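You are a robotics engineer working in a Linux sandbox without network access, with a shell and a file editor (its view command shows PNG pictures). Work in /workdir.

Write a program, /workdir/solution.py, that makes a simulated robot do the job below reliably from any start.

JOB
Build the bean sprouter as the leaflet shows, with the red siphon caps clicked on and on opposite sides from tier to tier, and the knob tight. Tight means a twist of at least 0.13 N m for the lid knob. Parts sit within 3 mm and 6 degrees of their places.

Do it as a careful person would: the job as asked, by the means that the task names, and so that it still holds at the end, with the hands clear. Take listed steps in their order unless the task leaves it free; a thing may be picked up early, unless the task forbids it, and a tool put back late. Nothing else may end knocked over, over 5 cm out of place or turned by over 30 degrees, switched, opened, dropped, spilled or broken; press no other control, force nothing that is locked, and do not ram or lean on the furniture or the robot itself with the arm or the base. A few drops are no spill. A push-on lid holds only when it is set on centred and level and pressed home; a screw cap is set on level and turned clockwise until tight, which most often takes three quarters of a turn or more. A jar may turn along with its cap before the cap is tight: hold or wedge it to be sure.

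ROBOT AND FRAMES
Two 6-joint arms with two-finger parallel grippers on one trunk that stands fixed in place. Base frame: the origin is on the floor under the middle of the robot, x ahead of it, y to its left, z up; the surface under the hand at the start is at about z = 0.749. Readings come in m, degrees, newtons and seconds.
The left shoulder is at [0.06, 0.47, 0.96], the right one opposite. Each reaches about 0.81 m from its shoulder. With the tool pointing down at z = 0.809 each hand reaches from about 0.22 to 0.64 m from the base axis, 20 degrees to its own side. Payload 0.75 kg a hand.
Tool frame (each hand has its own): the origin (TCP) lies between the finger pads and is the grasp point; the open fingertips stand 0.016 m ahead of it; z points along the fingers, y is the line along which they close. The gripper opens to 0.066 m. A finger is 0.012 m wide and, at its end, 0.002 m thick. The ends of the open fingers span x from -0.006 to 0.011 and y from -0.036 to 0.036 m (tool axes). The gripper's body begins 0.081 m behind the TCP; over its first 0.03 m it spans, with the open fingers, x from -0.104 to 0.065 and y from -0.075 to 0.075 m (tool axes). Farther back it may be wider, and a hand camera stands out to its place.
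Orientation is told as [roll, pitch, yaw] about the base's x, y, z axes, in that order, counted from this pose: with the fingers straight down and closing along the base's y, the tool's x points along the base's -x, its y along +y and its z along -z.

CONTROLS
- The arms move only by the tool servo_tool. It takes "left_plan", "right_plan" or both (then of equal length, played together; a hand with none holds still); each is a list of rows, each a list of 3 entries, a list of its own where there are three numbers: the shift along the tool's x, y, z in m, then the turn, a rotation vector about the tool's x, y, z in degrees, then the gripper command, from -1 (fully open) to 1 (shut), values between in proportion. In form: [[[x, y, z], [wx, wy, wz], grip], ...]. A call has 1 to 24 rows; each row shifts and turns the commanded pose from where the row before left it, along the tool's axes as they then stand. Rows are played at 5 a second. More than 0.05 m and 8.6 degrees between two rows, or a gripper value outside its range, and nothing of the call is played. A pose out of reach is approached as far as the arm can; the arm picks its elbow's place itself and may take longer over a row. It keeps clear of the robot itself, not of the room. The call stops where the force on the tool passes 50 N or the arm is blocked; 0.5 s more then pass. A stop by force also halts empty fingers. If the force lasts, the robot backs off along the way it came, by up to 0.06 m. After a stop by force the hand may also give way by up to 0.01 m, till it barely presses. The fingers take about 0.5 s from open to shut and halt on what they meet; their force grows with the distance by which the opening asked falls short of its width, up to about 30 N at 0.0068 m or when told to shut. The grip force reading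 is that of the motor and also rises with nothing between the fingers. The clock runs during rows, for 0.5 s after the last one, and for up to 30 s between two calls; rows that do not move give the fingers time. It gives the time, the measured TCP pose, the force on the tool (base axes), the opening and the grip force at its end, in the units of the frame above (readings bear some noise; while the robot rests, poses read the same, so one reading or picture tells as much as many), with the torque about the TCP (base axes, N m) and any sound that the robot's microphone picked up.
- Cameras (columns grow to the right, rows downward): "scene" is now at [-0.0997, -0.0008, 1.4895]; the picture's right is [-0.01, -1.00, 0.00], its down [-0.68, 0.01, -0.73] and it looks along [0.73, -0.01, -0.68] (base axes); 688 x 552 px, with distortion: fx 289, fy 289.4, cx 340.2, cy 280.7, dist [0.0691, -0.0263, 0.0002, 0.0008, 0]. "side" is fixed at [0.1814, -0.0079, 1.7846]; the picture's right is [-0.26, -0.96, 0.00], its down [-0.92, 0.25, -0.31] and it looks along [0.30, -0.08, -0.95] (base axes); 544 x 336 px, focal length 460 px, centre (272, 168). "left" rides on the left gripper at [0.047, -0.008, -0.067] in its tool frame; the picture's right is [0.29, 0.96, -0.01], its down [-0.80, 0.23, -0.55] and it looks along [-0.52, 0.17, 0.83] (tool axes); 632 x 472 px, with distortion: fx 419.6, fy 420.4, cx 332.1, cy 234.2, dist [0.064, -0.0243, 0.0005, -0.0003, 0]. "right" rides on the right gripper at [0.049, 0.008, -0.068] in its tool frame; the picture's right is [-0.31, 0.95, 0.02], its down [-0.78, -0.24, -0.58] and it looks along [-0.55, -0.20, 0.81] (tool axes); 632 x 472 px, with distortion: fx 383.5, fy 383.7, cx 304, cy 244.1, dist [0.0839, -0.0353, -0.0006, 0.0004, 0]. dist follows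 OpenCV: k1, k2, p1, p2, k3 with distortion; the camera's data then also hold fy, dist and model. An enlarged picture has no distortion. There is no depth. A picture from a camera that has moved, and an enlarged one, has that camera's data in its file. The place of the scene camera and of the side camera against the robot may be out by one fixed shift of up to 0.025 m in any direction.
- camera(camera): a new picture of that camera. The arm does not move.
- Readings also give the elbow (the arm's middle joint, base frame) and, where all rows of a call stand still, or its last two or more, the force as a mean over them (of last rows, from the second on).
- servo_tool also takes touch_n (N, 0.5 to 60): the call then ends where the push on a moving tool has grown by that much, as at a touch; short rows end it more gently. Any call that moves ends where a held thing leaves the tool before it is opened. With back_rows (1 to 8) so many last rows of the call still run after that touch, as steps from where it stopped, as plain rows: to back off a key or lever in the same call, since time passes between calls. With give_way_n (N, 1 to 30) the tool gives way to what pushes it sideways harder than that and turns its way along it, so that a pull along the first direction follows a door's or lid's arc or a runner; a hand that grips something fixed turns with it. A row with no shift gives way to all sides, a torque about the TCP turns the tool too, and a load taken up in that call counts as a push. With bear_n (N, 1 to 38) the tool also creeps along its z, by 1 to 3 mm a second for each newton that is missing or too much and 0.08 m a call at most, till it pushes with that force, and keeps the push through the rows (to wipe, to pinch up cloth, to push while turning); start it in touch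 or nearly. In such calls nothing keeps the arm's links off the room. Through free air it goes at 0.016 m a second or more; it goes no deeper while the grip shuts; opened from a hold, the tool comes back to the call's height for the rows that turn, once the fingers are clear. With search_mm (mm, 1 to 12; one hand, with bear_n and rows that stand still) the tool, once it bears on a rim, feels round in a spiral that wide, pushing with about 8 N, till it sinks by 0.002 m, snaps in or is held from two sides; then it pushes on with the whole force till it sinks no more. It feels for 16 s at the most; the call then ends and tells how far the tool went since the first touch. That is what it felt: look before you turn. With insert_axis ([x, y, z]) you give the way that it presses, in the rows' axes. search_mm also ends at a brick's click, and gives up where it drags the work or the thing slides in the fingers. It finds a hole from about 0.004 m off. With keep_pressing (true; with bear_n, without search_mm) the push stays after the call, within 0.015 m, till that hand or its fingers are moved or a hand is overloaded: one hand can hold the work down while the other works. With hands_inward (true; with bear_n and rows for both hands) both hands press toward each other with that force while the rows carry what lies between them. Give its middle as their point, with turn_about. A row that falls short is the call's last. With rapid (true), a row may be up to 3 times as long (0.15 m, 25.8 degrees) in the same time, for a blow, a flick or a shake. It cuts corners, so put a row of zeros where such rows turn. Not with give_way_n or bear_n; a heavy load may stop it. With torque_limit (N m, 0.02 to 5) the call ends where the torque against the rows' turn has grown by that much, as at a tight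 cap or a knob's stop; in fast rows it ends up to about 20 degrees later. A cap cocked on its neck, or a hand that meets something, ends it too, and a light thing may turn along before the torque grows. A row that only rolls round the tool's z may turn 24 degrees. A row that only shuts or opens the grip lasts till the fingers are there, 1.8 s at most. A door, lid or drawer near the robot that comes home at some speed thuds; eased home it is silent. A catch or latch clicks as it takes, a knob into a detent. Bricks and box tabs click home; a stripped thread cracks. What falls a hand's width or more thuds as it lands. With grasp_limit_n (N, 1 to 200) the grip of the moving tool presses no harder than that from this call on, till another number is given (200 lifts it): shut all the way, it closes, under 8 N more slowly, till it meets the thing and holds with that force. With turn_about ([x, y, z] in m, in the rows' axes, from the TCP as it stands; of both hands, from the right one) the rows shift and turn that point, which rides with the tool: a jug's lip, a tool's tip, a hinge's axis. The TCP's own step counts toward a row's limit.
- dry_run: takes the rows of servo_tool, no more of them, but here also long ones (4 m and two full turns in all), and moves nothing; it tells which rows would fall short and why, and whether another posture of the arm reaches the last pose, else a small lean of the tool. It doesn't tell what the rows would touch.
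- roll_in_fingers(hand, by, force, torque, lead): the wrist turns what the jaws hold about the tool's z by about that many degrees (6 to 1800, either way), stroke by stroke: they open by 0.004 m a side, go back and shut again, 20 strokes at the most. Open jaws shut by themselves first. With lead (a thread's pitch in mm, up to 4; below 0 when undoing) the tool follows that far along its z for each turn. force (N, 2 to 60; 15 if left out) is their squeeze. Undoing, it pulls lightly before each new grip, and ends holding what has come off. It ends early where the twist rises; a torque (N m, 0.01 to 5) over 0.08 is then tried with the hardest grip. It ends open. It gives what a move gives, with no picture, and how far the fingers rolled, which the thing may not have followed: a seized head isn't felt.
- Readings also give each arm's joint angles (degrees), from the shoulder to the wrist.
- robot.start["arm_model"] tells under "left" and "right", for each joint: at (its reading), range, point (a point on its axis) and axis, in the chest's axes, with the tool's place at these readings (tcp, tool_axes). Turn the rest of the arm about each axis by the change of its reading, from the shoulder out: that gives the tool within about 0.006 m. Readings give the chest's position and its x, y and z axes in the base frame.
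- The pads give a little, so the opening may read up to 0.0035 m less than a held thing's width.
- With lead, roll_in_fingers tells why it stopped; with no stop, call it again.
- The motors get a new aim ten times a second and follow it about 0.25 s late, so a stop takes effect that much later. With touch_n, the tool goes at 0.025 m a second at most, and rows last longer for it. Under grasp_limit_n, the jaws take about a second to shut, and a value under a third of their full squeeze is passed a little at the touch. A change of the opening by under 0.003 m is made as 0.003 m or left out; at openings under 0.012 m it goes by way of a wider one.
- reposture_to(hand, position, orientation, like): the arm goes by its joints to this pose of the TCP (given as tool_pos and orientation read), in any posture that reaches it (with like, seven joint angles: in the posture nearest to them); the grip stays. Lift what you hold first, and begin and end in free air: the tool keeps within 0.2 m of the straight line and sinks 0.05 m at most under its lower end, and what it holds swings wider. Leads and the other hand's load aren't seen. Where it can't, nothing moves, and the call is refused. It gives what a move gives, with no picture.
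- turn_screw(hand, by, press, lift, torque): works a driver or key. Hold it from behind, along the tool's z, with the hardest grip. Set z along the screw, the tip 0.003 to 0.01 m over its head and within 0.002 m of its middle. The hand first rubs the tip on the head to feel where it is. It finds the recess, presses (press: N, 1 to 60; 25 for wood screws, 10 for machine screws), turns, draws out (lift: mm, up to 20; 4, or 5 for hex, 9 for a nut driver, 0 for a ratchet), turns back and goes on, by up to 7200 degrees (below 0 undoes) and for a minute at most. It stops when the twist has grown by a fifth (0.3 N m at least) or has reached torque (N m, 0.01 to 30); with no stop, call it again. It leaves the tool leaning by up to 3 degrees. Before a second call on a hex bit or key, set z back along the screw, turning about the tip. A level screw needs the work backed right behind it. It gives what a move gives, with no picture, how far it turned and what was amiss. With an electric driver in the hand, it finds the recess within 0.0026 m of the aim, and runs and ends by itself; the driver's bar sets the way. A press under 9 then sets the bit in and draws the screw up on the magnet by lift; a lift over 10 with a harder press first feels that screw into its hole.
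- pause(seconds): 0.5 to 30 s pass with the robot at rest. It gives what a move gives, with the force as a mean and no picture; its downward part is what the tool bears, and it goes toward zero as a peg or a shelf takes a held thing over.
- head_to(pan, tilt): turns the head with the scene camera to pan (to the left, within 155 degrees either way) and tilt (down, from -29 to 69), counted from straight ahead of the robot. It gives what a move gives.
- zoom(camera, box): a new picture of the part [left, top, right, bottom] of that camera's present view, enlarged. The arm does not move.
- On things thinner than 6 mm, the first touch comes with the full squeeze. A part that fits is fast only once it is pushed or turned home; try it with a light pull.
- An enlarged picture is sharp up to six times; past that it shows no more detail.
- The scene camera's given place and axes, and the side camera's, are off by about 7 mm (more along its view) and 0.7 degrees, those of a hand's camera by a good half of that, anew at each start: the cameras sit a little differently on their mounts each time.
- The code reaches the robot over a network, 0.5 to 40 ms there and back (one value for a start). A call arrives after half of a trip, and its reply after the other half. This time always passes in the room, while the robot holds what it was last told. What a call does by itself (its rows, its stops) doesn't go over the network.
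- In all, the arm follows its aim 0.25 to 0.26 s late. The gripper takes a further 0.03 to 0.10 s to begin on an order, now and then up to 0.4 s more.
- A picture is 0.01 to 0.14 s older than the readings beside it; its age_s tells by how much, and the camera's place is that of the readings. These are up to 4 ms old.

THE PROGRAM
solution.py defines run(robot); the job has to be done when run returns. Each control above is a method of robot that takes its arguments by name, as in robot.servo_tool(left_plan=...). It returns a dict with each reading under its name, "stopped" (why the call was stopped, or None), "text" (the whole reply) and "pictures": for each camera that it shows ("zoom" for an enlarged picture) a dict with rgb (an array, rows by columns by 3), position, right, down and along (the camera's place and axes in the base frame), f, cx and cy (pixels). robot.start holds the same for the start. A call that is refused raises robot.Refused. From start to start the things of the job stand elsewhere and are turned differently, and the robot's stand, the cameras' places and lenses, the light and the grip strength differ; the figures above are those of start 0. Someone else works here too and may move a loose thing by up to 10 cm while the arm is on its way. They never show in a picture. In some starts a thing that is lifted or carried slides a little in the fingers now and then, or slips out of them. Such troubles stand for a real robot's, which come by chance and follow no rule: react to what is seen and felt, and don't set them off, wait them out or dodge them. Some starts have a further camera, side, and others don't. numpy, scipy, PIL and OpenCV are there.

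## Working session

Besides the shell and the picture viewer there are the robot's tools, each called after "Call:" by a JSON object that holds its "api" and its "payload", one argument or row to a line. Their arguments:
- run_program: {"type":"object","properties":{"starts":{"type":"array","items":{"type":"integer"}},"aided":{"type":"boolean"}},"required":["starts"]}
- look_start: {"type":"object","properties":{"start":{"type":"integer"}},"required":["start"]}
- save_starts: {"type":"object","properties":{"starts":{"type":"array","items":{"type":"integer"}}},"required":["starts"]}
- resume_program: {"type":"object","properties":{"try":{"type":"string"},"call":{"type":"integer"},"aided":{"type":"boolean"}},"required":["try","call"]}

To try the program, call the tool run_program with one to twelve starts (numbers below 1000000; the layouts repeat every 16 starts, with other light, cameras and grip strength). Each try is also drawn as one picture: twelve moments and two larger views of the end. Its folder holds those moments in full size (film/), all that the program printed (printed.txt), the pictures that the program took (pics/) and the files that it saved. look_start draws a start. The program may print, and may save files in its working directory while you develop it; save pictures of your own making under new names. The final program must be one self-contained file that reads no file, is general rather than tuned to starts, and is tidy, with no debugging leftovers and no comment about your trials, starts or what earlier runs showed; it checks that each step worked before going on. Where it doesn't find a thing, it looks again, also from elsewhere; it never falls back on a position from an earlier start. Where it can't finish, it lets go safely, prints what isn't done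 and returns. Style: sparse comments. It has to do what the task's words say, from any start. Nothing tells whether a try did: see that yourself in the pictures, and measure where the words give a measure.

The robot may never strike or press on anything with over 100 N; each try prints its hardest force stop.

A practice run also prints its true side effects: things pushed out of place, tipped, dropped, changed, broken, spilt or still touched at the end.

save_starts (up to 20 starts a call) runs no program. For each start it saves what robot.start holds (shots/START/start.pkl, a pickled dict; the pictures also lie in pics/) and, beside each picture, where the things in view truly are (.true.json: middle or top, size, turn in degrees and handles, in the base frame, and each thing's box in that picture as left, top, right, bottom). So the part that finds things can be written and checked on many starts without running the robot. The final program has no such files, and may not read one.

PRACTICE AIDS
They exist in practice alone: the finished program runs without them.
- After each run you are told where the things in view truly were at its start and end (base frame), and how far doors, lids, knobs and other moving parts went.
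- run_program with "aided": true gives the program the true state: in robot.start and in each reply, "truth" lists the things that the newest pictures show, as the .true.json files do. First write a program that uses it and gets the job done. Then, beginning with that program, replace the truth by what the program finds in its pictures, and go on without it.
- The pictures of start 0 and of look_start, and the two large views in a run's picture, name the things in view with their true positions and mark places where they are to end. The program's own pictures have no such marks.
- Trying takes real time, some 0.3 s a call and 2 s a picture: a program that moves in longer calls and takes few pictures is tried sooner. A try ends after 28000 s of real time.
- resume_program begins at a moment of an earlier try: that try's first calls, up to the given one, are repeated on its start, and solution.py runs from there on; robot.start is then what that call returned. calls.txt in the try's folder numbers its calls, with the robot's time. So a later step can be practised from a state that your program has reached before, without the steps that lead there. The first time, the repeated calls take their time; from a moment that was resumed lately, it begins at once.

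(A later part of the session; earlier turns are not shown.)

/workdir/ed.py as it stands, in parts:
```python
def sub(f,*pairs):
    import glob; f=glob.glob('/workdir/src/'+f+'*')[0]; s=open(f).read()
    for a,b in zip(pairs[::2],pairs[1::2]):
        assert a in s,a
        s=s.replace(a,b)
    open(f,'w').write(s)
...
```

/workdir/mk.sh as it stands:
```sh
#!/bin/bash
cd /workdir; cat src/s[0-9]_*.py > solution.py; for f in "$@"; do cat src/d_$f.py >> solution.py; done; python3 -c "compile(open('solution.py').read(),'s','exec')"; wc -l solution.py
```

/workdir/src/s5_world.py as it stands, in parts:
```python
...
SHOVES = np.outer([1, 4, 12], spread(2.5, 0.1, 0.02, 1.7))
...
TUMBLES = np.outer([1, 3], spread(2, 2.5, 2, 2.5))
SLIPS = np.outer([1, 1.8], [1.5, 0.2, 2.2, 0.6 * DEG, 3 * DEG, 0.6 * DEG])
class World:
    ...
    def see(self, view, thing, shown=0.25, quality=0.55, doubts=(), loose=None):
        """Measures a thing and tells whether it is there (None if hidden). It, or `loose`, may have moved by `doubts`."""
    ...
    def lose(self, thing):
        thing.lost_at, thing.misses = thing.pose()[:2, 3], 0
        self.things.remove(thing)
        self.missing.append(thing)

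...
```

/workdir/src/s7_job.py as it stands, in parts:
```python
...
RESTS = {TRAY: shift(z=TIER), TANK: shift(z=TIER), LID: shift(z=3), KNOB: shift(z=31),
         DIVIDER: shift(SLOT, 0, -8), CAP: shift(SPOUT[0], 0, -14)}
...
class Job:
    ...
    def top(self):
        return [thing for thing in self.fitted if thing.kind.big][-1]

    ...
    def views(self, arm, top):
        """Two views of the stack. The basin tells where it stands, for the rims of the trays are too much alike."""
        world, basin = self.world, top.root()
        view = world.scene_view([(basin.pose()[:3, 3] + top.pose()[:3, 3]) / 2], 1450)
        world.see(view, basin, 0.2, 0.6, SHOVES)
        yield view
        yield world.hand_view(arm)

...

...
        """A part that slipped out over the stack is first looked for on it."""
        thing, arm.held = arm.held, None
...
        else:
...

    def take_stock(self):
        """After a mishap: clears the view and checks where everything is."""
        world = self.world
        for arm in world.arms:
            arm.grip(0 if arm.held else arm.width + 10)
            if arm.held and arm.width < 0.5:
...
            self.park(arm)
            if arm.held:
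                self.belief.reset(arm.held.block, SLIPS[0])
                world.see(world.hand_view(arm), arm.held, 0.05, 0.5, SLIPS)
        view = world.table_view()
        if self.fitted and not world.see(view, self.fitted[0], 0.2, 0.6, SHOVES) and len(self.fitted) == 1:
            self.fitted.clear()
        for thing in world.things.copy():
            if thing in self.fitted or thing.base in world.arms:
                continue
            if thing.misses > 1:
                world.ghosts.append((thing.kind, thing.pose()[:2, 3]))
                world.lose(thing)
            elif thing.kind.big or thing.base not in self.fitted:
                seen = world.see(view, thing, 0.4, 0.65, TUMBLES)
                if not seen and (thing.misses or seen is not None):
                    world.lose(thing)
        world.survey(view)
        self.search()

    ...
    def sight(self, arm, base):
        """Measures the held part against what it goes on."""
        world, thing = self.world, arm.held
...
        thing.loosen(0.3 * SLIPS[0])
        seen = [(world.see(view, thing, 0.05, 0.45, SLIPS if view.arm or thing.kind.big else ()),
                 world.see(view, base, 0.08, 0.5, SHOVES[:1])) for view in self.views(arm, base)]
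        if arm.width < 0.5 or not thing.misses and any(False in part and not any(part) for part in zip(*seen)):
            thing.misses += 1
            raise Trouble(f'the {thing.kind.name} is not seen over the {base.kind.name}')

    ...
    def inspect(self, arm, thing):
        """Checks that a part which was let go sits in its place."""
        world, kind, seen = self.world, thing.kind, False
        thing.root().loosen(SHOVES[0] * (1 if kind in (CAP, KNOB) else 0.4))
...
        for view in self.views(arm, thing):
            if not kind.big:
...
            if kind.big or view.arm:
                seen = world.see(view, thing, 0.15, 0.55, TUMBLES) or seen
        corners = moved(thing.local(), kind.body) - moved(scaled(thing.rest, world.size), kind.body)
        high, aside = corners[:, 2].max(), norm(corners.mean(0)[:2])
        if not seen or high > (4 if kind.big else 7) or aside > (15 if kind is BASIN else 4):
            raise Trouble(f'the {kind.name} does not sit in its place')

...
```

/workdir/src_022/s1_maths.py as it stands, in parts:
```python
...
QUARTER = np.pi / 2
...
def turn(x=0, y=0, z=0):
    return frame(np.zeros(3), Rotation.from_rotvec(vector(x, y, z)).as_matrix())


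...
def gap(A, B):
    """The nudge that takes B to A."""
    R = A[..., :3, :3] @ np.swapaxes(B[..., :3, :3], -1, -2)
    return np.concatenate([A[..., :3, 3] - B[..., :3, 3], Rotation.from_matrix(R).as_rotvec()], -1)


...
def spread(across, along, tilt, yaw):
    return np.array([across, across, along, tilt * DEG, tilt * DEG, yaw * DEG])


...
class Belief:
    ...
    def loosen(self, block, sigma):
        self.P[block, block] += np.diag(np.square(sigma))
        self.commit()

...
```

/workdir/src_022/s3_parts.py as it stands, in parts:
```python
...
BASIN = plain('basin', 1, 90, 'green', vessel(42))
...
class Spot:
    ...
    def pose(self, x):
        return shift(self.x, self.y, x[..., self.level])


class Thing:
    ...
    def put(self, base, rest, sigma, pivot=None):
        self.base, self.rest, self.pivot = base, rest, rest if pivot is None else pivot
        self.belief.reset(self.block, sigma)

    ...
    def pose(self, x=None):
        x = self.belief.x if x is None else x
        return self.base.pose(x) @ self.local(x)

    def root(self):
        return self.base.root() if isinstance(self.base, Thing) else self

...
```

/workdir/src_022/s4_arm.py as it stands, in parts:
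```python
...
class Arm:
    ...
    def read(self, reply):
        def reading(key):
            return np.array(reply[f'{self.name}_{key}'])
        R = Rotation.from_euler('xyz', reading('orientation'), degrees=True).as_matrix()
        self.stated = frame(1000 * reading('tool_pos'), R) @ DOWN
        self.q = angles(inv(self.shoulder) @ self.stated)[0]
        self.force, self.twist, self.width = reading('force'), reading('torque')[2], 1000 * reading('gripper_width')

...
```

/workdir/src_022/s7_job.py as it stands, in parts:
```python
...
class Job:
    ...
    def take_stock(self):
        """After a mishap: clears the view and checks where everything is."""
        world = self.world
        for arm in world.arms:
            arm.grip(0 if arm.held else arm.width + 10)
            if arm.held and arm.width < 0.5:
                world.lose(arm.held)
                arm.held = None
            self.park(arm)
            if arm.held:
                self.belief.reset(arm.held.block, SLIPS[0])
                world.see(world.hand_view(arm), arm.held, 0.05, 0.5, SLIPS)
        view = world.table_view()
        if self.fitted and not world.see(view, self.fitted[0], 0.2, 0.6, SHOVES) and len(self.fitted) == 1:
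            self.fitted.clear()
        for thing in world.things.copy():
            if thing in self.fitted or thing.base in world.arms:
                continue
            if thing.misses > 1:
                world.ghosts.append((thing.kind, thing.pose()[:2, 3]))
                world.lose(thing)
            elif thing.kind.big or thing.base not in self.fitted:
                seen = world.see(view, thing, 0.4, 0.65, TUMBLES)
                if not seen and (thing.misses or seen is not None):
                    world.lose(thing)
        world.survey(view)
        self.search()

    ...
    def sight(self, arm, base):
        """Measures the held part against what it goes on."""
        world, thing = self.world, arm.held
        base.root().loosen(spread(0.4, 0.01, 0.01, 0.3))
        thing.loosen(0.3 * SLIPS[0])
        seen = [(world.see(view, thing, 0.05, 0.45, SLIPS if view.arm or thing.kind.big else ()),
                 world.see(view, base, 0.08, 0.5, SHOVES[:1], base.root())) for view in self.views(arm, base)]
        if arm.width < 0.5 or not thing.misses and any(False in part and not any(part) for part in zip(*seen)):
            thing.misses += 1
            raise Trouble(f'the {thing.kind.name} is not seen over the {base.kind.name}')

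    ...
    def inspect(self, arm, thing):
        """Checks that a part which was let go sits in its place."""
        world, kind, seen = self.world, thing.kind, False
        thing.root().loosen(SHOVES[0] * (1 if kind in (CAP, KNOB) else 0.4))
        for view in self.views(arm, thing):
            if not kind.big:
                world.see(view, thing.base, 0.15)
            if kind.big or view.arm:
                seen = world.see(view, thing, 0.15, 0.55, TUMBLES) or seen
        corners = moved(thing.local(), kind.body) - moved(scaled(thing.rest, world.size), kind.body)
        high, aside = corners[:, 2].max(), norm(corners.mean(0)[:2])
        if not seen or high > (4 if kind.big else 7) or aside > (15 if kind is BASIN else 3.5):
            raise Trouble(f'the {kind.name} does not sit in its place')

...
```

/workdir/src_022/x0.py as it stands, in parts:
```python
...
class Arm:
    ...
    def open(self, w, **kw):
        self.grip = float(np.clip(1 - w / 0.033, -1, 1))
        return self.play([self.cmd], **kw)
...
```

```bash
cd /workdir && cat src/s6_*.py; cat src/s1_*.py; cat ed.py; cat ev.sh
```

```text
# ---------------------------------------------------------------- choosing grasps

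HOVER = 45
PINCH = shift(3, 0, 10)
GRIP_DOUBT = np.array([1, 0.4, 1.3, 1.2 * DEG, 1.2 * DEG, 0.7 * DEG])


def hand_points(opening):
    def between(a, b, n):
        return np.linspace(a, b, n).reshape(-1, 3)
    edges = np.linspace(FINGER[:4], FINGER[4:], 8)
    finger = np.r_[between(edges[:, [0, 2]], edges[:, [1, 3]], 3), FINGER_ROOT]
    return np.concatenate(both_fingers(finger, opening) + [between(box[::2], box[::2][[1, 3, 0, 2]], 4) for box in PALM])


def opening_for(kind, size):
    return {CAP: 18 * size + 10, KNOB: 30 * size + 10, LID: 22 * size + 14}.get(kind, 13)


def grasps(kind, size):
    """Tool poses in the axes of a part, and how unwelcome each is."""
    if kind in (CAP, KNOB, LID):
        pinches = [(0, 0, 6 if kind is LID else -11, yaw) for yaw in np.arange(0, 360, 15) * DEG]
    elif kind is DIVIDER:
        pinches = [(0, y, -12, yaw) for y, yaw in ((-16, QUARTER), (-28, QUARTER), (16, -QUARTER), (28, -QUARTER))]
    else:
        pinches = [(*turn(z=wall)[:2, :2] @ [53.7, along], -16, wall + flip) for wall in QUARTER * np.arange(4)
                   for along in (0, 12, -12, 26, -26) for flip in (QUARTER, -QUARTER)]
        pinches = [p for p in pinches if kind is not TRAY or abs(p[0] - SLOT) > 20]
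    x, y, z, yaw, lean = np.array([(*pinch, lean) for pinch in pinches for lean in range(-40, 41, 8)]).T
    poses = shift(size * x, size * y, size * z) @ turn(z=yaw) @ DOWN @ turn(y=lean * DEG)
    off_centre = np.abs(x * np.cos(yaw) + y * np.sin(yaw))
    return poses @ shift(0 if kind is KNOB else -3, 0, -12), (lean / 12) ** 2 + (off_centre / 20) ** 2


def strain(arm, poses, rise):
    room = np.minimum(arm.solve(poses)[1], arm.solve(shift(z=rise) @ poses)[1])
    return np.where(room < 3, 1000 - room, 0) + (np.maximum(35 - room, 0) / 20) ** 2


def crowding(world, poses, opening, ignore):
    points, cost = moved(poses, hand_points(opening)), 0
    for thing in world.things:
        T = thing.pose()
        if thing is not ignore and norm(T[:2, 3] - poses[..., :2, 3], axis=-1).min() < 200:
            local = moved(inv(T), points)
            half = thing.kind.half * world.size
            corner = min(half.min(), 15 if thing.kind is KNOB else 9)
            beside = norm(np.maximum(np.abs(local[..., :2]) - half + corner, 0), axis=-1) - corner
            if thing.kind in (TRAY, TANK, BASIN):
                beside = np.maximum(beside, -3 - beside)
            room = np.maximum(beside, local[..., 2]) - np.where(hand_points(opening)[:, 2] < -35, 8, 0)
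            cost = cost + (np.maximum(7 - room.min(-1), 0) / 1.5) ** 2
    middles = np.array([thing.pose()[:2, 3] for thing in world.things])
    overhang = np.maximum(points[..., 0] - middles[:, 0].max(), middles[:, 1].min() - points[..., 1]).max(-1)
    return cost + (np.maximum(overhang - 80, 0) / 40) ** 2


class Plan:
    """The best arm and grasp for carrying a thing to `place`, and the spin about the vertical it arrives with."""

    def __init__(self, world, thing, place):
        kind, start = thing.kind, thing.pose() @ thing.key()
        opening = opening_for(kind, world.size)
        spins = turn(z=np.arange(0, 2 * np.pi - 0.01, max(kind.period, 15 * DEG)))
        if thing.base in world.arms:
            arms, holds, unwelcome = [thing.base], inv(thing.local() @ thing.key())[None], 0
        else:
            arms, (holds, unwelcome) = world.arms, grasps(kind, world.size)
            unwelcome = unwelcome + crowding(world, start @ holds, opening, thing)
        ends = (place @ spins @ holds[:, None]).reshape(-1, 4, 4)
        _, first, same = np.unique(ends.round(2), axis=0, return_index=True, return_inverse=True)
        ends, same = ends[first], same.reshape(len(holds), -1)
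        awkward = 0.3 * (1 + ends[:, 0, 0])
        if kind is CAP:
            awkward += crowding(world, ends, opening + 3, thing)
        self.thing, self.cost = thing, np.inf
        for arm in arms:
            cost = (strain(arm, ends, 20 if kind is KNOB else HOVER) + awkward)[same]
            cost += 0.1 * np.abs(arm.solve(ends)[0][same, 5] - arm.solve(start @ holds)[0][:, 5:])
            if thing.base is not arm:
                cost += (unwelcome + strain(arm, start @ holds, HOVER))[:, None]
            if kind in (TRAY, TANK):
                cost[:, 1:] += [200, 300, 200]
            i, j = np.unravel_index(cost.argmin(), cost.shape)
            if cost[i, j] < self.cost:
                self.cost, self.arm, self.hold, self.spin = cost[i, j], arm, holds[i], spins[j]


def vantage(arm, point, distance, roll):
    """A pose that looks at the point, from as nearly above as the arm reaches."""
    outward = point - arm.shoulder[:3, 3]
    poses = (shift(*point) @ turn(z=np.arctan2(outward[1], outward[0])) @ turn(y=-DEG * np.arange(0, 50, 3))
             @ shift(z=distance) @ turn(z=roll * DEG) @ DOWN)
    room = arm.solve(poses)[1]
    return poses[np.argmax(np.minimum(room, 15))]


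def building_site(world, view):
    """A pose for the basin on bare table, where both arms can work on the stack."""
    basin, (left, right) = world.all(BASIN)[0], world.arms
    eye = inv(view.pose(world.belief.x))
    grid = vector(*np.meshgrid(np.arange(150, 700, 2), np.arange(-450, 350, 2), indexing='ij'), world.belief.x[TABLE])
    at = view.index(view.pixel(moved(eye, grid)))
    brightness = np.log(cv2.medianBlur(view.tints['white'][at], 5) + 5)
    under, around = [view.paint(np.zeros_like(view.valid), moved(eye, basin.hull()), 1, margin)[at] > 0 for margin in (12, 45)]
    even = cv2.morphologyEx(brightness, cv2.MORPH_GRADIENT, np.ones((3, 3))) < 0.12
    bare = under | even & (brightness > np.median(brightness[around & ~under]) - 0.3) & (view.valid[at] > 0)
    others = [thing for thing in world.things if thing is not basin]
    front = min(thing.hull()[:, 0].min() for thing in others) - 15
    bare &= grid[..., 0] > front
    patches = cv2.connectedComponents(np.uint8(bare), connectivity=4)[1]
    room = 2 * cv2.distanceTransform(np.uint8(patches == np.median(patches[under])), cv2.DIST_C, 3) - 55 * world.size

    def away(T):
        return norm(grid[..., :2] - T[:2, 3], axis=-1)
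    cost = np.maximum(8 - room, 0) ** 2
    cost += (np.maximum(away(right.shoulder) - 495, 0) / 8) ** 2 + (np.maximum(away(left.shoulder) - 480, 0) / 30) ** 2
    for thing in others:
        cost += (np.maximum((190 if thing.kind.big else 160) - away(thing.pose()), 0) / 15) ** 2
    return grid.reshape(-1, 3)[cost.argmin()]
"""Builds the bean sprouter. Lengths are in mm, angles in radians, poses are 4x4 matrices."""
import contextlib
import itertools
import re

import cv2
import numpy as np
from numpy.linalg import inv, norm
from scipy.spatial.transform import Rotation

DEG = np.pi / 180
QUARTER = np.pi / 2
UP = np.array([0.0, 0.0, 1.0])
DOWN = np.diag([-1.0, 1.0, -1.0, 1.0])


# ---------------------------------------------------------------- poses (all take batches)

def vector(*parts):
    return np.stack(np.broadcast_arrays(*parts), -1).astype(float)


def unit(v):
    return v / np.maximum(norm(v, axis=-1, keepdims=True), 1e-12)


def frame(p, R):
    T = np.zeros(np.broadcast_shapes(np.shape(p)[:-1], np.shape(R)[:-2]) + (4, 4))
    T[..., :3, :3], T[..., :3, 3], T[..., 3, 3] = R, p, 1
    return T


def shift(x=0, y=0, z=0):
    return frame(vector(x, y, z), np.eye(3))


def turn(x=0, y=0, z=0):
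    return frame(np.zeros(3), Rotation.from_rotvec(vector(x, y, z)).as_matrix())


def nudge(T, d):
    """T shifted by d[:3] and turned about its own origin by d[3:], both in the outer axes."""
    return frame(T[..., :3, 3] + d[..., :3], Rotation.from_rotvec(d[..., 3:]).as_matrix() @ T[..., :3, :3])


def gap(A, B):
    """The nudge that takes B to A."""
    R = A[..., :3, :3] @ np.swapaxes(B[..., :3, :3], -1, -2)
    return np.concatenate([A[..., :3, 3] - B[..., :3, 3], Rotation.from_matrix(R).as_rotvec()], -1)


def moved(T, points):
    return points @ np.swapaxes(T[..., :3, :3], -1, -2) + T[..., None, :3, 3]


def scaled(T, factor):
    return frame(T[..., :3, 3] * np.asarray(factor)[..., None], T[..., :3, :3])


def spread(across, along, tilt, yaw):
    return np.array([across, across, along, tilt * DEG, tilt * DEG, yaw * DEG])


SIZE, TABLE, TRAY_BOARD, FITTINGS_BOARD = range(4)


class Belief:
    """Iterated Kalman filter over every unknown: calibration, size, heights and poses."""

    def __init__(self):
        self.x, self.P = np.array([1.0, 749, 770, 770]), np.diag([0.045, 1, 1, 1]) ** 2
        self.P[TABLE:, TABLE:] += 8 ** 2
        self.commit()

    def commit(self):
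        self.prior, self.pending = (self.x.copy(), self.P.copy()), []

    def add(self, sigma):
        block = slice(len(self.x), len(self.x) + len(sigma))
        self.x, self.P = np.pad(self.x, (0, len(sigma))), np.pad(self.P, (0, len(sigma)))
        self.loosen(block, sigma)
        return block

    def loosen(self, block, sigma):
        self.P[block, block] += np.diag(np.square(sigma))
        self.commit()

    def reset(self, block, sigma):
        self.x[block] = self.P[block] = self.P[:, block] = 0
        self.loosen(block, sigma)

    def probes(self):
        return self.x + 1e-5 * np.eye(len(self.x) + 1, len(self.x), -1)

    def predict(self, pose_of, block=slice(0), sigma=0):
        """A pose and its covariance, as if the block were looser by sigma."""
        T = pose_of(self.probes())
        J = gap(T[1:], T[0]) * 1e5
        return T[0], J.T @ self.P @ J + J[block].T * np.square(sigma) @ J[block]

    def update(self, residual):
        """All uncommitted measurements are weighed anew, so a wrong one can be outvoted."""
        self.pending.append(residual)
        x0, P0 = self.prior
        stiffness = inv(P0)
        for tolerance in (400, 60, 20):
            H, g = stiffness.copy(), stiffness @ (self.x - x0)
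            for measure in self.pending:
                r = measure(self.probes())
                J = (r[1:] - r[0]) * 1e5
                fresh = measure is residual and tolerance == 400
                weight = 1 if fresh else 1 / (1 + r[0] @ r[0] / tolerance)
                H += weight * J @ J.T
                g += weight * J @ r[0]
            self.P = inv(H)
            self.x = self.x - self.P @ g
def sub(f,*pairs):
    import glob; f=glob.glob('/workdir/src/'+f+'*')[0]; s=open(f).read()
    for a,b in zip(pairs[::2],pairs[1::2]):
        assert a in s,a
        s=s.replace(a,b)
    open(f,'w').write(s)
def between(f,a,b,new):
    import glob; f=glob.glob('/workdir/src/'+f+'*')[0]; s=open(f).read()
    i=s.index(a); j=s.index(b,i+1) if b else len(s); open(f,'w').write(s[:i]+new+s[j:])
#!/bin/bash
# ev.sh RUN [N] : main events
grep -E "FETCH|PLACED|AFTER|PRINT|EXTRA|SURVEY" runs/$1*/log.txt | sed -E 's/^\[([0-9]+) [0-9]+s\]/\1/; s/seed |siphon |water |Setback: //g; s/ +/ /g; s/\[ /[/g; s/votes.*//; s/(AFTER[^]]*\]).*/\1/; s/size [0-9.]+ //; s/([0-9]\.[0-9])[0-9]+/\1/g' | cut -c1-130 | awk -v a=${2:-0} -v b=${3:-9999} '$1>=a&&$1<=b'
```

```bash
cd /workdir && cp -r src src_022 && cat > /tmp/e.py <<'EOF'
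exec(open('ed.py').read())
sub('s5', "TUMBLES = np", "PLAY = spread(0.6, 0.01, 0.01, 0.5)\nTUMBLES = np")
sub('s7',
"""        base.root().loosen(spread(0.4, 0.01, 0.01, 0.3))
        thing.loosen(0.3 * SLIPS[0])
""",
"""        base.root().loosen(0.6 * PLAY)
        base.loosen(0.6 * PLAY)
        thing.loosen(0.3 * SLIPS[0])
""",
"world.see(view, base, 0.08, 0.5, SHOVES[:1], base.root())) for", "world.see(view, base, 0.08, 0.5, SHOVES[:1])) for",
"""        for view in self.views(arm, thing):
            if not kind.big:
                world.see(view, thing.base, 0.15)
""",
"""        if kind is not BASIN:
            thing.base.loosen(PLAY)
        for view in self.views(arm, thing):
            if not kind.big:
                world.see(view, thing.base, 0.15, 0.55, SHOVES[:1])
""",
"aside > (15 if kind is BASIN else 3.5)", "aside > (15 if kind is BASIN else 4)",
"""    def take_stock(self):
""",
"""    def note_drop(self, arm):
        \"\"\"A part that slipped out over the stack is first looked for on it.\"\"\"
        thing, arm.held = arm.held, None
        off = gap(thing.pose(), self.top.pose()) if self.fitted and thing.kind.big else None
        if off is None or norm(off[:2]) > 60:
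            self.world.lose(thing)
        else:
            thing.put(self.top, RESTS[thing.kind] @ turn(z=QUARTER * round(off[5] / QUARTER)), TUMBLES[0])
            thing.misses = 1

    def take_stock(self):
""",
"""                world.lose(arm.held)
                arm.held = None
""",
"""                self.note_drop(arm)
""")
EOF
python3 /tmp/e.py && ./mk.sh log drop && cat src/d_log.py | head -120
```

```text
1510 solution.py


import pickle, traceback
np.set_printoptions(precision=2, suppress=True, linewidth=200)
_log = open('log.txt', 'w'); _D = dict(n=0, calls=0, t=0, view=None, items=[], truth={}); _P = []
_NAMES = {'sprouter basin': BASIN, 'seed tray': TRAY, 'seed divider': DIVIDER, 'water tank': TANK, 'sprouter lid': LID, 'siphon cap': CAP, 'lid knob': KNOB}
def note(*a):
    a = [round(float(x), 2) if isinstance(x, (float, np.floating)) else x for x in a]
    print(f"[{_D['calls']} {_D['t']:.0f}s]", *a, file=_log, flush=True)
class _Robot:
    def __init__(s, r): s.r = r; s.start = r.start; s.Refused = r.Refused
    def __getattr__(s, name):
        def call(**k):
            _D['calls'] += 1; r = getattr(s.r, name)(**k); _D['t'] = r.get('t', _D['t'])
            extra = {k: v for k, v in r.items() if not k.startswith(('left', 'right', 'chest', 'head')) and k not in ('text', 't', 'pictures', 'truth', 'taken', 'stops so far') and not k.startswith('stopped ') and v}
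            if extra: note('   EXTRA', str(extra)[:300])
            if r.get('pictures'): _D['truth'] = r.get('truth') or []; _D['pic'] = list(r['pictures'].values())[0]
            return r
        return call
def _flush():
    v = _D['view']
    if v is None: return
    im = np.uint8(np.clip((np.clip(v.rgb, 0, 255) / 255) ** .75 * 255, 0, 255))
    for shapes, M, col, clear in _D['items']:
        for s in shapes:
            for p in v.pixel(moved(M, v.trace(s, M)[0]))[::2]:
                if abs(p).max() < 5000 and clear[v.index(p)]: cv2.circle(im, tuple((p * 16).astype(int).tolist()), 16, col, -1, cv2.LINE_AA, 4)
    cv2.imwrite(f'v{v.n:04d}.jpg', im[..., ::-1], [1, 90]); _D['view'] = None; _D['items'] = []
def _wrap(cls, name):
    def deco(f):
        old = getattr(cls, name); setattr(cls, name, lambda self, *a, **k: f(old, self, *a, **k))
    return deco
def _vs_truth(world, thing):
    b = thing.kind.body; c = moved(thing.pose(), np.array([[0, 0, 5.5 if thing.kind is LID else b[:, 2].min() / 2]]) * world.size)[0]
    ts = [t for t in _D['truth'] if _NAMES.get(t['name']) is thing.kind]
    if not ts: return ''
    t = min(ts, key=lambda t: norm(1000 * np.array(t['centre']) - c))
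    yaw = np.arctan2(thing.pose()[1, 0], thing.pose()[0, 0]) / DEG
    return f"true-est {np.round(1000 * np.array(t['centre']) - c, 1)} yaw {(t['yaw'] - yaw + 45) % 90 - 45:.1f} tilt {t['tilt']}/{np.arccos(min(1, thing.pose()[2, 2])) / DEG:.1f} z {t.get('foot_top_z')}"
def _newview(old, self, *a, **k):
    _flush(); v = old(self, *a, **k); v.n = _D['calls']; _D['view'] = v; v.pic = _D['pic']; return v
_wrap(World, 'hand_view')(_newview); _wrap(World, 'scene_view')(_newview)
@_wrap(World, 'match')
def _(old, self, view, thing, *a, **k):
    M0, S0 = self.belief.predict(self.in_view(view, thing)); m = old(self, view, thing, *a, **k)
    if m.shown > .03 and view.size[0] < 900:
        note(f"   v{view.n} {view.arm.name if view.arm else 'scene'} {thing.kind.name}{' held' if thing.base in self.arms else ''} q{m.quality:.2f} s{m.shown:.2f} z{m.surprise:.1f}", gap(inv(M0) @ m.pose, np.eye(4)) / spread(1, 1, 1, 1), _vs_truth(self, thing))
        _P.append((view.n, thing.kind.name, thing.base in self.arms, M0, S0, m.pose, m.quality, thing.block.start, view.arm and view.arm.name, [a.q for a in self.arms], np.packbits(view.clear)))
    if view is _D['view'] and (m.quality > .75 or view.size[0] < 900): _D['items'].append((thing.kind.shapes, m.pose, (255, 0, 255) if m.quality > .6 else (255, 255, 0), view.clear))
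    return m
@_wrap(Arm, 'lower')
def _(old, self, T, *a, **k):
    _D['trace'] = (T, [])
    try: return old(self, T, *a, **k)
    finally: note('   lower', ' '.join(_D.pop('trace')[1]))
@_wrap(Arm, 'settle')
def _(old, self, T, *a, **k):
    _D['trace'] = (T, []); r = old(self, T, *a, **k); tr = _D.pop('trace')[1]
    if tr: note('   settle', ' '.join(tr))
    return r
@_wrap(Arm, 'read')
def _(old, self, r):
    old(self, r)
    if 'twist' in _D and 'trace' not in _D: _D['twist'].append(f'{self.q[5] / DEG:.0f}/{self.force[2]:.0f}N/{self.twist:.2f}' + ('o' if self.opening else ''))
    if 'trace' in _D:
        e = gap(self.pose(), _D['trace'][0]); _D['trace'][1].append(f'({e[0]:.1f},{e[1]:.1f},{e[2]:.1f}|{norm(e[3:]) / DEG:.1f}|{self.force[2]:.0f}N{norm(self.force[:2]):.0f})')
@_wrap(Job, 'fetch')
def _(old, self, p):
    t = p.thing
    note('FETCH', t.kind.name, t.pose()[:3, 3], 'size', f'{self.world.size:.4f}', p.arm.name, 'cost', p.cost, p.hold[:3, 3], 'lean', np.arccos(np.clip(-p.hold[2, 2], -1, 1)) / DEG, 'votes', t.votes)
    old(self, p); note('  width', p.arm.width)
@_wrap(Job, 'insert')
def _(old, self, arm, base, rest):
    try: old(self, arm, base, rest)
    finally: arm.held and note('PLACED', arm.held.kind.name, gap(arm.held.pose(), base.pose() @ scaled(rest, self.world.size)) / spread(1, 1, 1, 1), 'slip', self.belief.x[arm.held.block] / spread(1, 1, 1, 1))
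@_wrap(Job, 'inspect')
def _(old, self, arm, thing):
    try: old(self, arm, thing)
    finally: note('AFTER', thing.kind.name, self.belief.x[thing.block] / spread(1, 1, 1, 1), thing.votes if thing.votes.any() else '')
@_wrap(Arm, 'press')
def _(old, self, *a):
    _D['trace'] = (self.pose(), [])
    try: return old(self, *a)
    finally: note('   press', ' '.join(_D.pop('trace')[1]))
@_wrap(Job, 'tighten')
def _(old, self):
    _D['twist'] = []
    try: return old(self)
    finally: note('TWIST', ' '.join(_D.pop('twist')))
@_wrap(World, 'survey')
def _(old, self, view, *a, **k):
    m = list(self.missing); old(self, view, *a, **k)
    note('SURVEY', f'v{view.n}', 'found', len(m) - len(self.missing), [(t.kind.name, t.pose()[:3, 3].round()) for t in m if t in self.things] if len(m) < 8 else '', 'missing', [t.kind.name for t in self.missing])
_print = print
def print(*a, **k):
    if 'file' not in k: note('PRINT', *a)
    _print(*a, **k)
_run = run
def run(robot):
    try: _run(_Robot(robot))
    except Exception: note(traceback.format_exc()); raise
    finally: _flush(); pickle.dump(_P, open('matches.pkl', 'wb'))
```

Call:
{"api": "run_program", "payload": {
  "starts": [56,57,61],
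  "aided": true
}}

```text
start 56: the program ran to its end; ended at 836 s after 815 calls; force stops 0; side effects: none; picture: runs/023_start56/film.png
truly, at the start (base frame, m): sprouter basin middle [0.531, 0.052, 0.782], turned 104.0 degrees; seed tray middle [0.387, 0.336, 0.801], turned 97.0 degrees; seed divider middle [0.587, -0.273, 0.792], turned -62.0 degrees; seed tray middle [0.558, 0.35, 0.801], turned -160.0 degrees; seed divider middle [0.605, -0.317, 0.792], turned 106.0 degrees; seed tray middle [0.584, 0.199, 0.801], turned 96.0 degrees; seed divider middle [0.587, -0.374, 0.792], turned -76.0 degrees; water tank middle [0.431, 0.183, 0.801], turned 9.0 degrees; sprouter lid middle [0.416, -0.393, 0.795], turned -63.0 degrees; siphon cap middle [0.443, -0.212, 0.789], turned -12.0 degrees; siphon cap middle [0.427, -0.284, 0.789], turned -132.0 degrees; siphon cap middle [0.481, -0.216, 0.789], turned 102.0 degrees; siphon cap middle [0.467, -0.297, 0.789], turned -162.0 degrees; lid knob middle [0.556, -0.434, 0.789], turned -58.0 degrees; seed tray board middle [0.487, 0.268, 0.768], turned -84.0 degrees; fittings board middle [0.526, -0.341, 0.773], turned -94.0 degrees
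truly, at the end (base frame, m): sprouter basin middle [0.396, -0.084, 0.782], turned 90.0 degrees; seed tray middle [0.395, -0.085, 0.86], turned 0.0 degrees; seed divider middle [0.383, -0.085, 0.86], turned 0.0 degrees; seed tray middle [0.396, -0.084, 0.823], turned 180.0 degrees; seed divider middle [0.408, -0.086, 0.897], turned 179.0 degrees; seed tray middle [0.395, -0.085, 0.897], turned 179.0 degrees; seed divider middle [0.408, -0.084, 0.823], turned 0.0 degrees; water tank middle [0.395, -0.085, 0.934], turned -1.0 degrees; sprouter lid middle [0.394, -0.086, 0.966], turned -1.0 degrees; siphon cap middle [0.367, -0.084, 0.82], turned 11.0 degrees; siphon cap middle [0.366, -0.085, 0.894], turned -105.0 degrees; siphon cap middle [0.424, -0.085, 0.857], turned 120.0 degrees; siphon cap middle [0.424, -0.086, 0.931], turned -151.0 degrees; lid knob middle [0.394, -0.086, 0.981], turned 164.0 degrees; kitchen scale tare button middle [0.392, 0.532, 0.776], slid to -0.0 (shut 0.0, open 0.002); kitchen scale middle [0.475, 0.592, 0.766], turned -86.0 degrees
truly, parts that move: kitchen scale tare button slides from 0 (shut) to 2 (open) mm: -0 at the start, -0 to -0 on the way, -0 at the end
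Setback: the left arm was stopped: injected drop
Setback: the left arm was stopped: injected drop
The sprouter is built.

start 57: the program ran to its end; ended at 821 s after 808 calls; force stops 0; side effects: none; picture: runs/023_start57/film.png
truly, at the start (base frame, m): sprouter basin middle [0.469, -0.155, 0.777], turned -163.0 degrees; seed tray middle [0.515, 0.222, 0.795], turned 166.0 degrees; seed divider middle [0.543, -0.307, 0.787], turned 112.0 degrees; seed tray middle [0.387, 0.234, 0.795], turned -112.0 degrees; seed divider middle [0.513, -0.372, 0.787], turned 123.0 degrees; seed tray middle [0.515, 0.082, 0.795], turned -56.0 degrees; seed divider middle [0.55, -0.404, 0.787], turned 112.0 degrees; water tank middle [0.379, -0.457, 0.794], turned -129.0 degrees; sprouter lid middle [0.371, 0.085, 0.79], turned 93.0 degrees; siphon cap middle [0.335, -0.311, 0.784], turned -55.0 degrees; siphon cap middle [0.369, -0.357, 0.784], turned -11.0 degrees; siphon cap middle [0.405, -0.31, 0.784], turned 82.0 degrees; siphon cap middle [0.4, -0.339, 0.784], turned -21.0 degrees; lid knob middle [0.521, -0.493, 0.784], turned 59.0 degrees; seed tray board middle [0.451, 0.163, 0.764], turned -99.0 degrees; fittings board middle [0.46, -0.405, 0.769], turned -83.0 degrees
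truly, at the end (base frame, m): sprouter basin middle [0.353, -0.07, 0.777], turned 177.0 degrees; seed tray middle [0.353, -0.07, 0.815], turned 86.0 degrees; seed divider middle [0.353, -0.059, 0.849], turned 86.0 degrees; seed tray middle [0.353, -0.07, 0.849], turned -94.0 degrees; seed divider middle [0.352, -0.082, 0.815], turned 86.0 degrees; seed tray middle [0.353, -0.07, 0.884], turned 85.0 degrees; seed divider middle [0.351, -0.082, 0.884], turned 85.0 degrees; water tank middle [0.353, -0.07, 0.918], turned -96.0 degrees; sprouter lid middle [0.353, -0.07, 0.948], turned 83.0 degrees; siphon cap middle [0.35, -0.097, 0.846], turned -28.0 degrees; siphon cap middle [0.35, -0.097, 0.915], turned 24.0 degrees; siphon cap middle [0.354, -0.044, 0.812], turned 111.0 degrees; siphon cap middle [0.355, -0.044, 0.881], turned 17.0 degrees; lid knob middle [0.353, -0.07, 0.962], turned 122.0 degrees; kitchen scale tare button middle [0.351, 0.463, 0.773], slid to -0.0 (shut 0.0, open 0.002); kitchen scale middle [0.437, 0.518, 0.763], turned -90.0 degrees
truly, parts that move: kitchen scale tare button slides from 0 (shut) to 2 (open) mm: -0 at the start, -0 to -0 on the way, -0 at the end
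Setback: the right arm was stopped: injected drop
Setback: the left arm was stopped: injected drop
Setback: the left arm was stopped: injected drop
The sprouter is built.

start 61: the program ran to its end; ended at 718 s after 573 calls; force stops 0; side effects: sprout tray1 was dropped, not set down; picture: runs/023_start61/film.png
truly, at the start (base frame, m): sprouter basin middle [0.43, -0.012, 0.777], turned 89.0 degrees; seed tray middle [0.478, 0.389, 0.794], turned -15.0 degrees; seed divider middle [0.452, -0.216, 0.786], turned 155.0 degrees; seed tray middle [0.307, 0.383, 0.794], turned 167.0 degrees; seed divider middle [0.48, -0.286, 0.786], turned 106.0 degrees; seed tray middle [0.468, 0.251, 0.794], turned 89.0 degrees; seed divider middle [0.475, -0.342, 0.786], turned -106.0 degrees; water tank middle [0.355, -0.391, 0.794], turned 89.0 degrees; sprouter lid middle [0.335, 0.241, 0.789], turned 17.0 degrees; siphon cap middle [0.295, -0.209, 0.784], turned -142.0 degrees; siphon cap middle [0.328, -0.266, 0.784], turned 137.0 degrees; siphon cap middle [0.348, -0.234, 0.784], turned 24.0 degrees; siphon cap middle [0.354, -0.28, 0.784], turned 101.0 degrees; lid knob middle [0.47, -0.388, 0.784], turned -112.0 degrees; fittings board middle [0.412, -0.31, 0.768], turned -81.0 degrees; seed tray board middle [0.406, 0.31, 0.764], turned -90.0 degrees
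truly, at the end (base frame, m): sprouter basin middle [0.29, -0.024, 0.777], turned 88.0 degrees; seed tray middle [0.326, -0.012, 0.855], turned -71.0 degrees; seed divider middle [0.453, -0.218, 0.786], turned 156.0 degrees; seed tray middle [0.37, 0.123, 0.784], turned 105.0 degrees; seed divider middle [0.483, -0.296, 0.775], turned -108.0 degrees; seed tray middle [0.29, -0.024, 0.814], turned 88.0 degrees; seed divider middle [0.291, -0.035, 0.814], turned -92.0 degrees; water tank middle [0.354, -0.392, 0.794], turned 89.0 degrees; sprouter lid middle [0.335, 0.242, 0.789], turned 17.0 degrees; siphon cap middle [0.295, -0.209, 0.784], turned -142.0 degrees; siphon cap middle [0.328, -0.266, 0.784], turned 137.0 degrees; siphon cap middle [0.291, 0.003, 0.811], turned 49.0 degrees; siphon cap middle [0.354, -0.279, 0.784], turned 101.0 degrees; lid knob middle [0.47, -0.389, 0.784], turned -112.0 degrees; kitchen scale tare button middle [0.277, 0.593, 0.773], slid to -0.0 (shut 0.0, open 0.002); kitchen scale middle [0.36, 0.652, 0.763], turned -87.0 degrees
truly, parts that move: kitchen scale tare button slides from 0 (shut) to 2 (open) mm: -0 at the start, -0 to -0 on the way, -0 at the end
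Setback: the right arm was stopped: injected drop
Setback: the left arm was stopped: injected drop
Setback: the left arm was stopped: injected drop
Setback: something is in the way of the seed tray
Setback: something is in the way of the seed tray
Setback: something is in the way of the seed tray
Setback: something is in the way of the seed tray
Setback: something is in the way of the seed tray
Setback: something is in the way of the seed tray
Setback: something is in the way of the seed tray
Setback: something is in the way of the seed tray
Setback: something is in the way of the seed tray
Setback: something is in the way of the seed tray
Setback: something is in the way of the seed tray
Setback: something is in the way of the seed tray
Setback: something is in the way of the seed tray
Not done: fit the seed tray, fit the divider, fit the siphon cap, fit the seed tray, fit the divider, fit the siphon cap, fit the water tank, fit the siphon cap, fit the lid, fit the lid knob
```

```bash
cd /workdir && ./ev.sh 023_start61 150 420 | head -50
```

```text
172 PLACED divider [0.6 0.9 1.4 0.3 -0.0 -0.2] slip [-0.6 -0.0 -0.7 0.5 -1.4 0.0]
177 AFTER divider [-0.4 -0. 1.5 0.0 0.0 -0.0]
177 FETCH cap [349.0 -233.1 791.0] right cost 0.7 [1.5 2.6 1.4] lean 0.0 
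208 PLACED cap [0.7 -0.1 1.0 0.0 0.0 -0.4] slip [-0.3 -0.2 -0.2 -0.1 -0.8 -0.0]
214 EXTRA {'heard': 'snap'}
217 FETCH tray [472.6 390.6 812.1] left cost 0.0 [-51.6 3. -3.4 ] lean 0.0 
233 PRINT INJECTED tray row 16 of 16
233 PLACED tray [0.5 1.0 45.0 -0.0 -0.3 0.0] slip [-0.0 0.0 -0.0 0.1 -0.0 -0.0]
233 PRINT the left arm was stopped: injected drop
240 PRINT TILTED [('tray', array([375., 129., 785.]), 11), ('divider', array([483., -296., 775.]), 90)]
240 SURVEY v239 found 0 [] missing ['tray', 'divider']
242 SURVEY v242 found 0 [] missing ['tray', 'divider']
245 SURVEY v245 found 1 [('divider', array([456., -218., 797.]))] missing ['tray']
248 SURVEY v248 found 0 [] missing ['tray']
250 SURVEY v250 found 0 [] missing ['tray']
252 SURVEY v252 found 0 [] missing ['tray']
252 FETCH tray [372.6 127.3 802.5] left cost 0.2 [-51.6 3. -3.3] lean 0.0 
275 PLACED tray [-3.0 -1.9 43.0 -1.2 -0.1 -0.6 ] slip [0.3 0.2 0.3 -0.4 -0.9 -0.0]
275 PRINT something is in the way of the tray
283 PRINT TILTED [('divider', array([483., -296., 775.]), 90)]
283 SURVEY v282 found 0 [] missing ['tray']
285 SURVEY v285 found 0 [] missing ['tray']
287 SURVEY v287 found 0 [] missing ['tray']
289 SURVEY v289 found 0 [] missing ['tray']
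291 SURVEY v291 found 0 [] missing ['tray']
293 SURVEY v293 found 0 [] missing ['tray']
298 PLACED tray [-5.5 -4.1 44.7 -1.3 1.0 -0.4 ] slip [0.3 0.1 -0.6 0.5 2.2 0.0]
298 PRINT something is in the way of the tray
306 PRINT TILTED [('tray', array([275., 470., 1037.]), 3), ('divider', array([483., -296., 775.]), 90)]
306 SURVEY v305 found 0 [] missing ['tray']
308 SURVEY v308 found 0 [] missing ['tray']
310 SURVEY v310 found 0 [] missing ['tray']
312 SURVEY v312 found 0 [] missing ['tray']
314 SURVEY v314 found 0 [] missing ['tray']
316 SURVEY v316 found 0 [] missing ['tray']
321 PLACED tray [-5.6 -4.7 44.2 -1.2 1.0 -0.3] slip [0.2 0.1 -0.4 0.4 2.7 0.1]
321 PRINT something is in the way of the tray
329 PRINT TILTED [('tray', array([275., 471., 1037.]), 3), ('divider', array([483., -296., 775.]), 90)]
329 SURVEY v328 found 0 [] missing ['tray']
331 SURVEY v331 found 0 [] missing ['tray']
333 SURVEY v333 found 0 [] missing ['tray']
335 SURVEY v335 found 0 [] missing ['tray']
337 SURVEY v337 found 0 [] missing ['tray']
339 SURVEY v339 found 0 [] missing ['tray']
344 PLACED tray [-5.7 -3.9 44.5 -1.4 1.0 -0.2] slip [0.4 0.1 -0.7 0.6 3.2 0.1]
344 PRINT something is in the way of the tray
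352 PRINT TILTED [('tray', array([276., 470., 1038.]), 4), ('divider', array([483., -296., 775.]), 90)]
352 SURVEY v351 found 0 [] missing ['tray']
354 SURVEY v354 found 0 [] missing ['tray']
356 SURVEY v356 found 0 [] missing ['tray']
```

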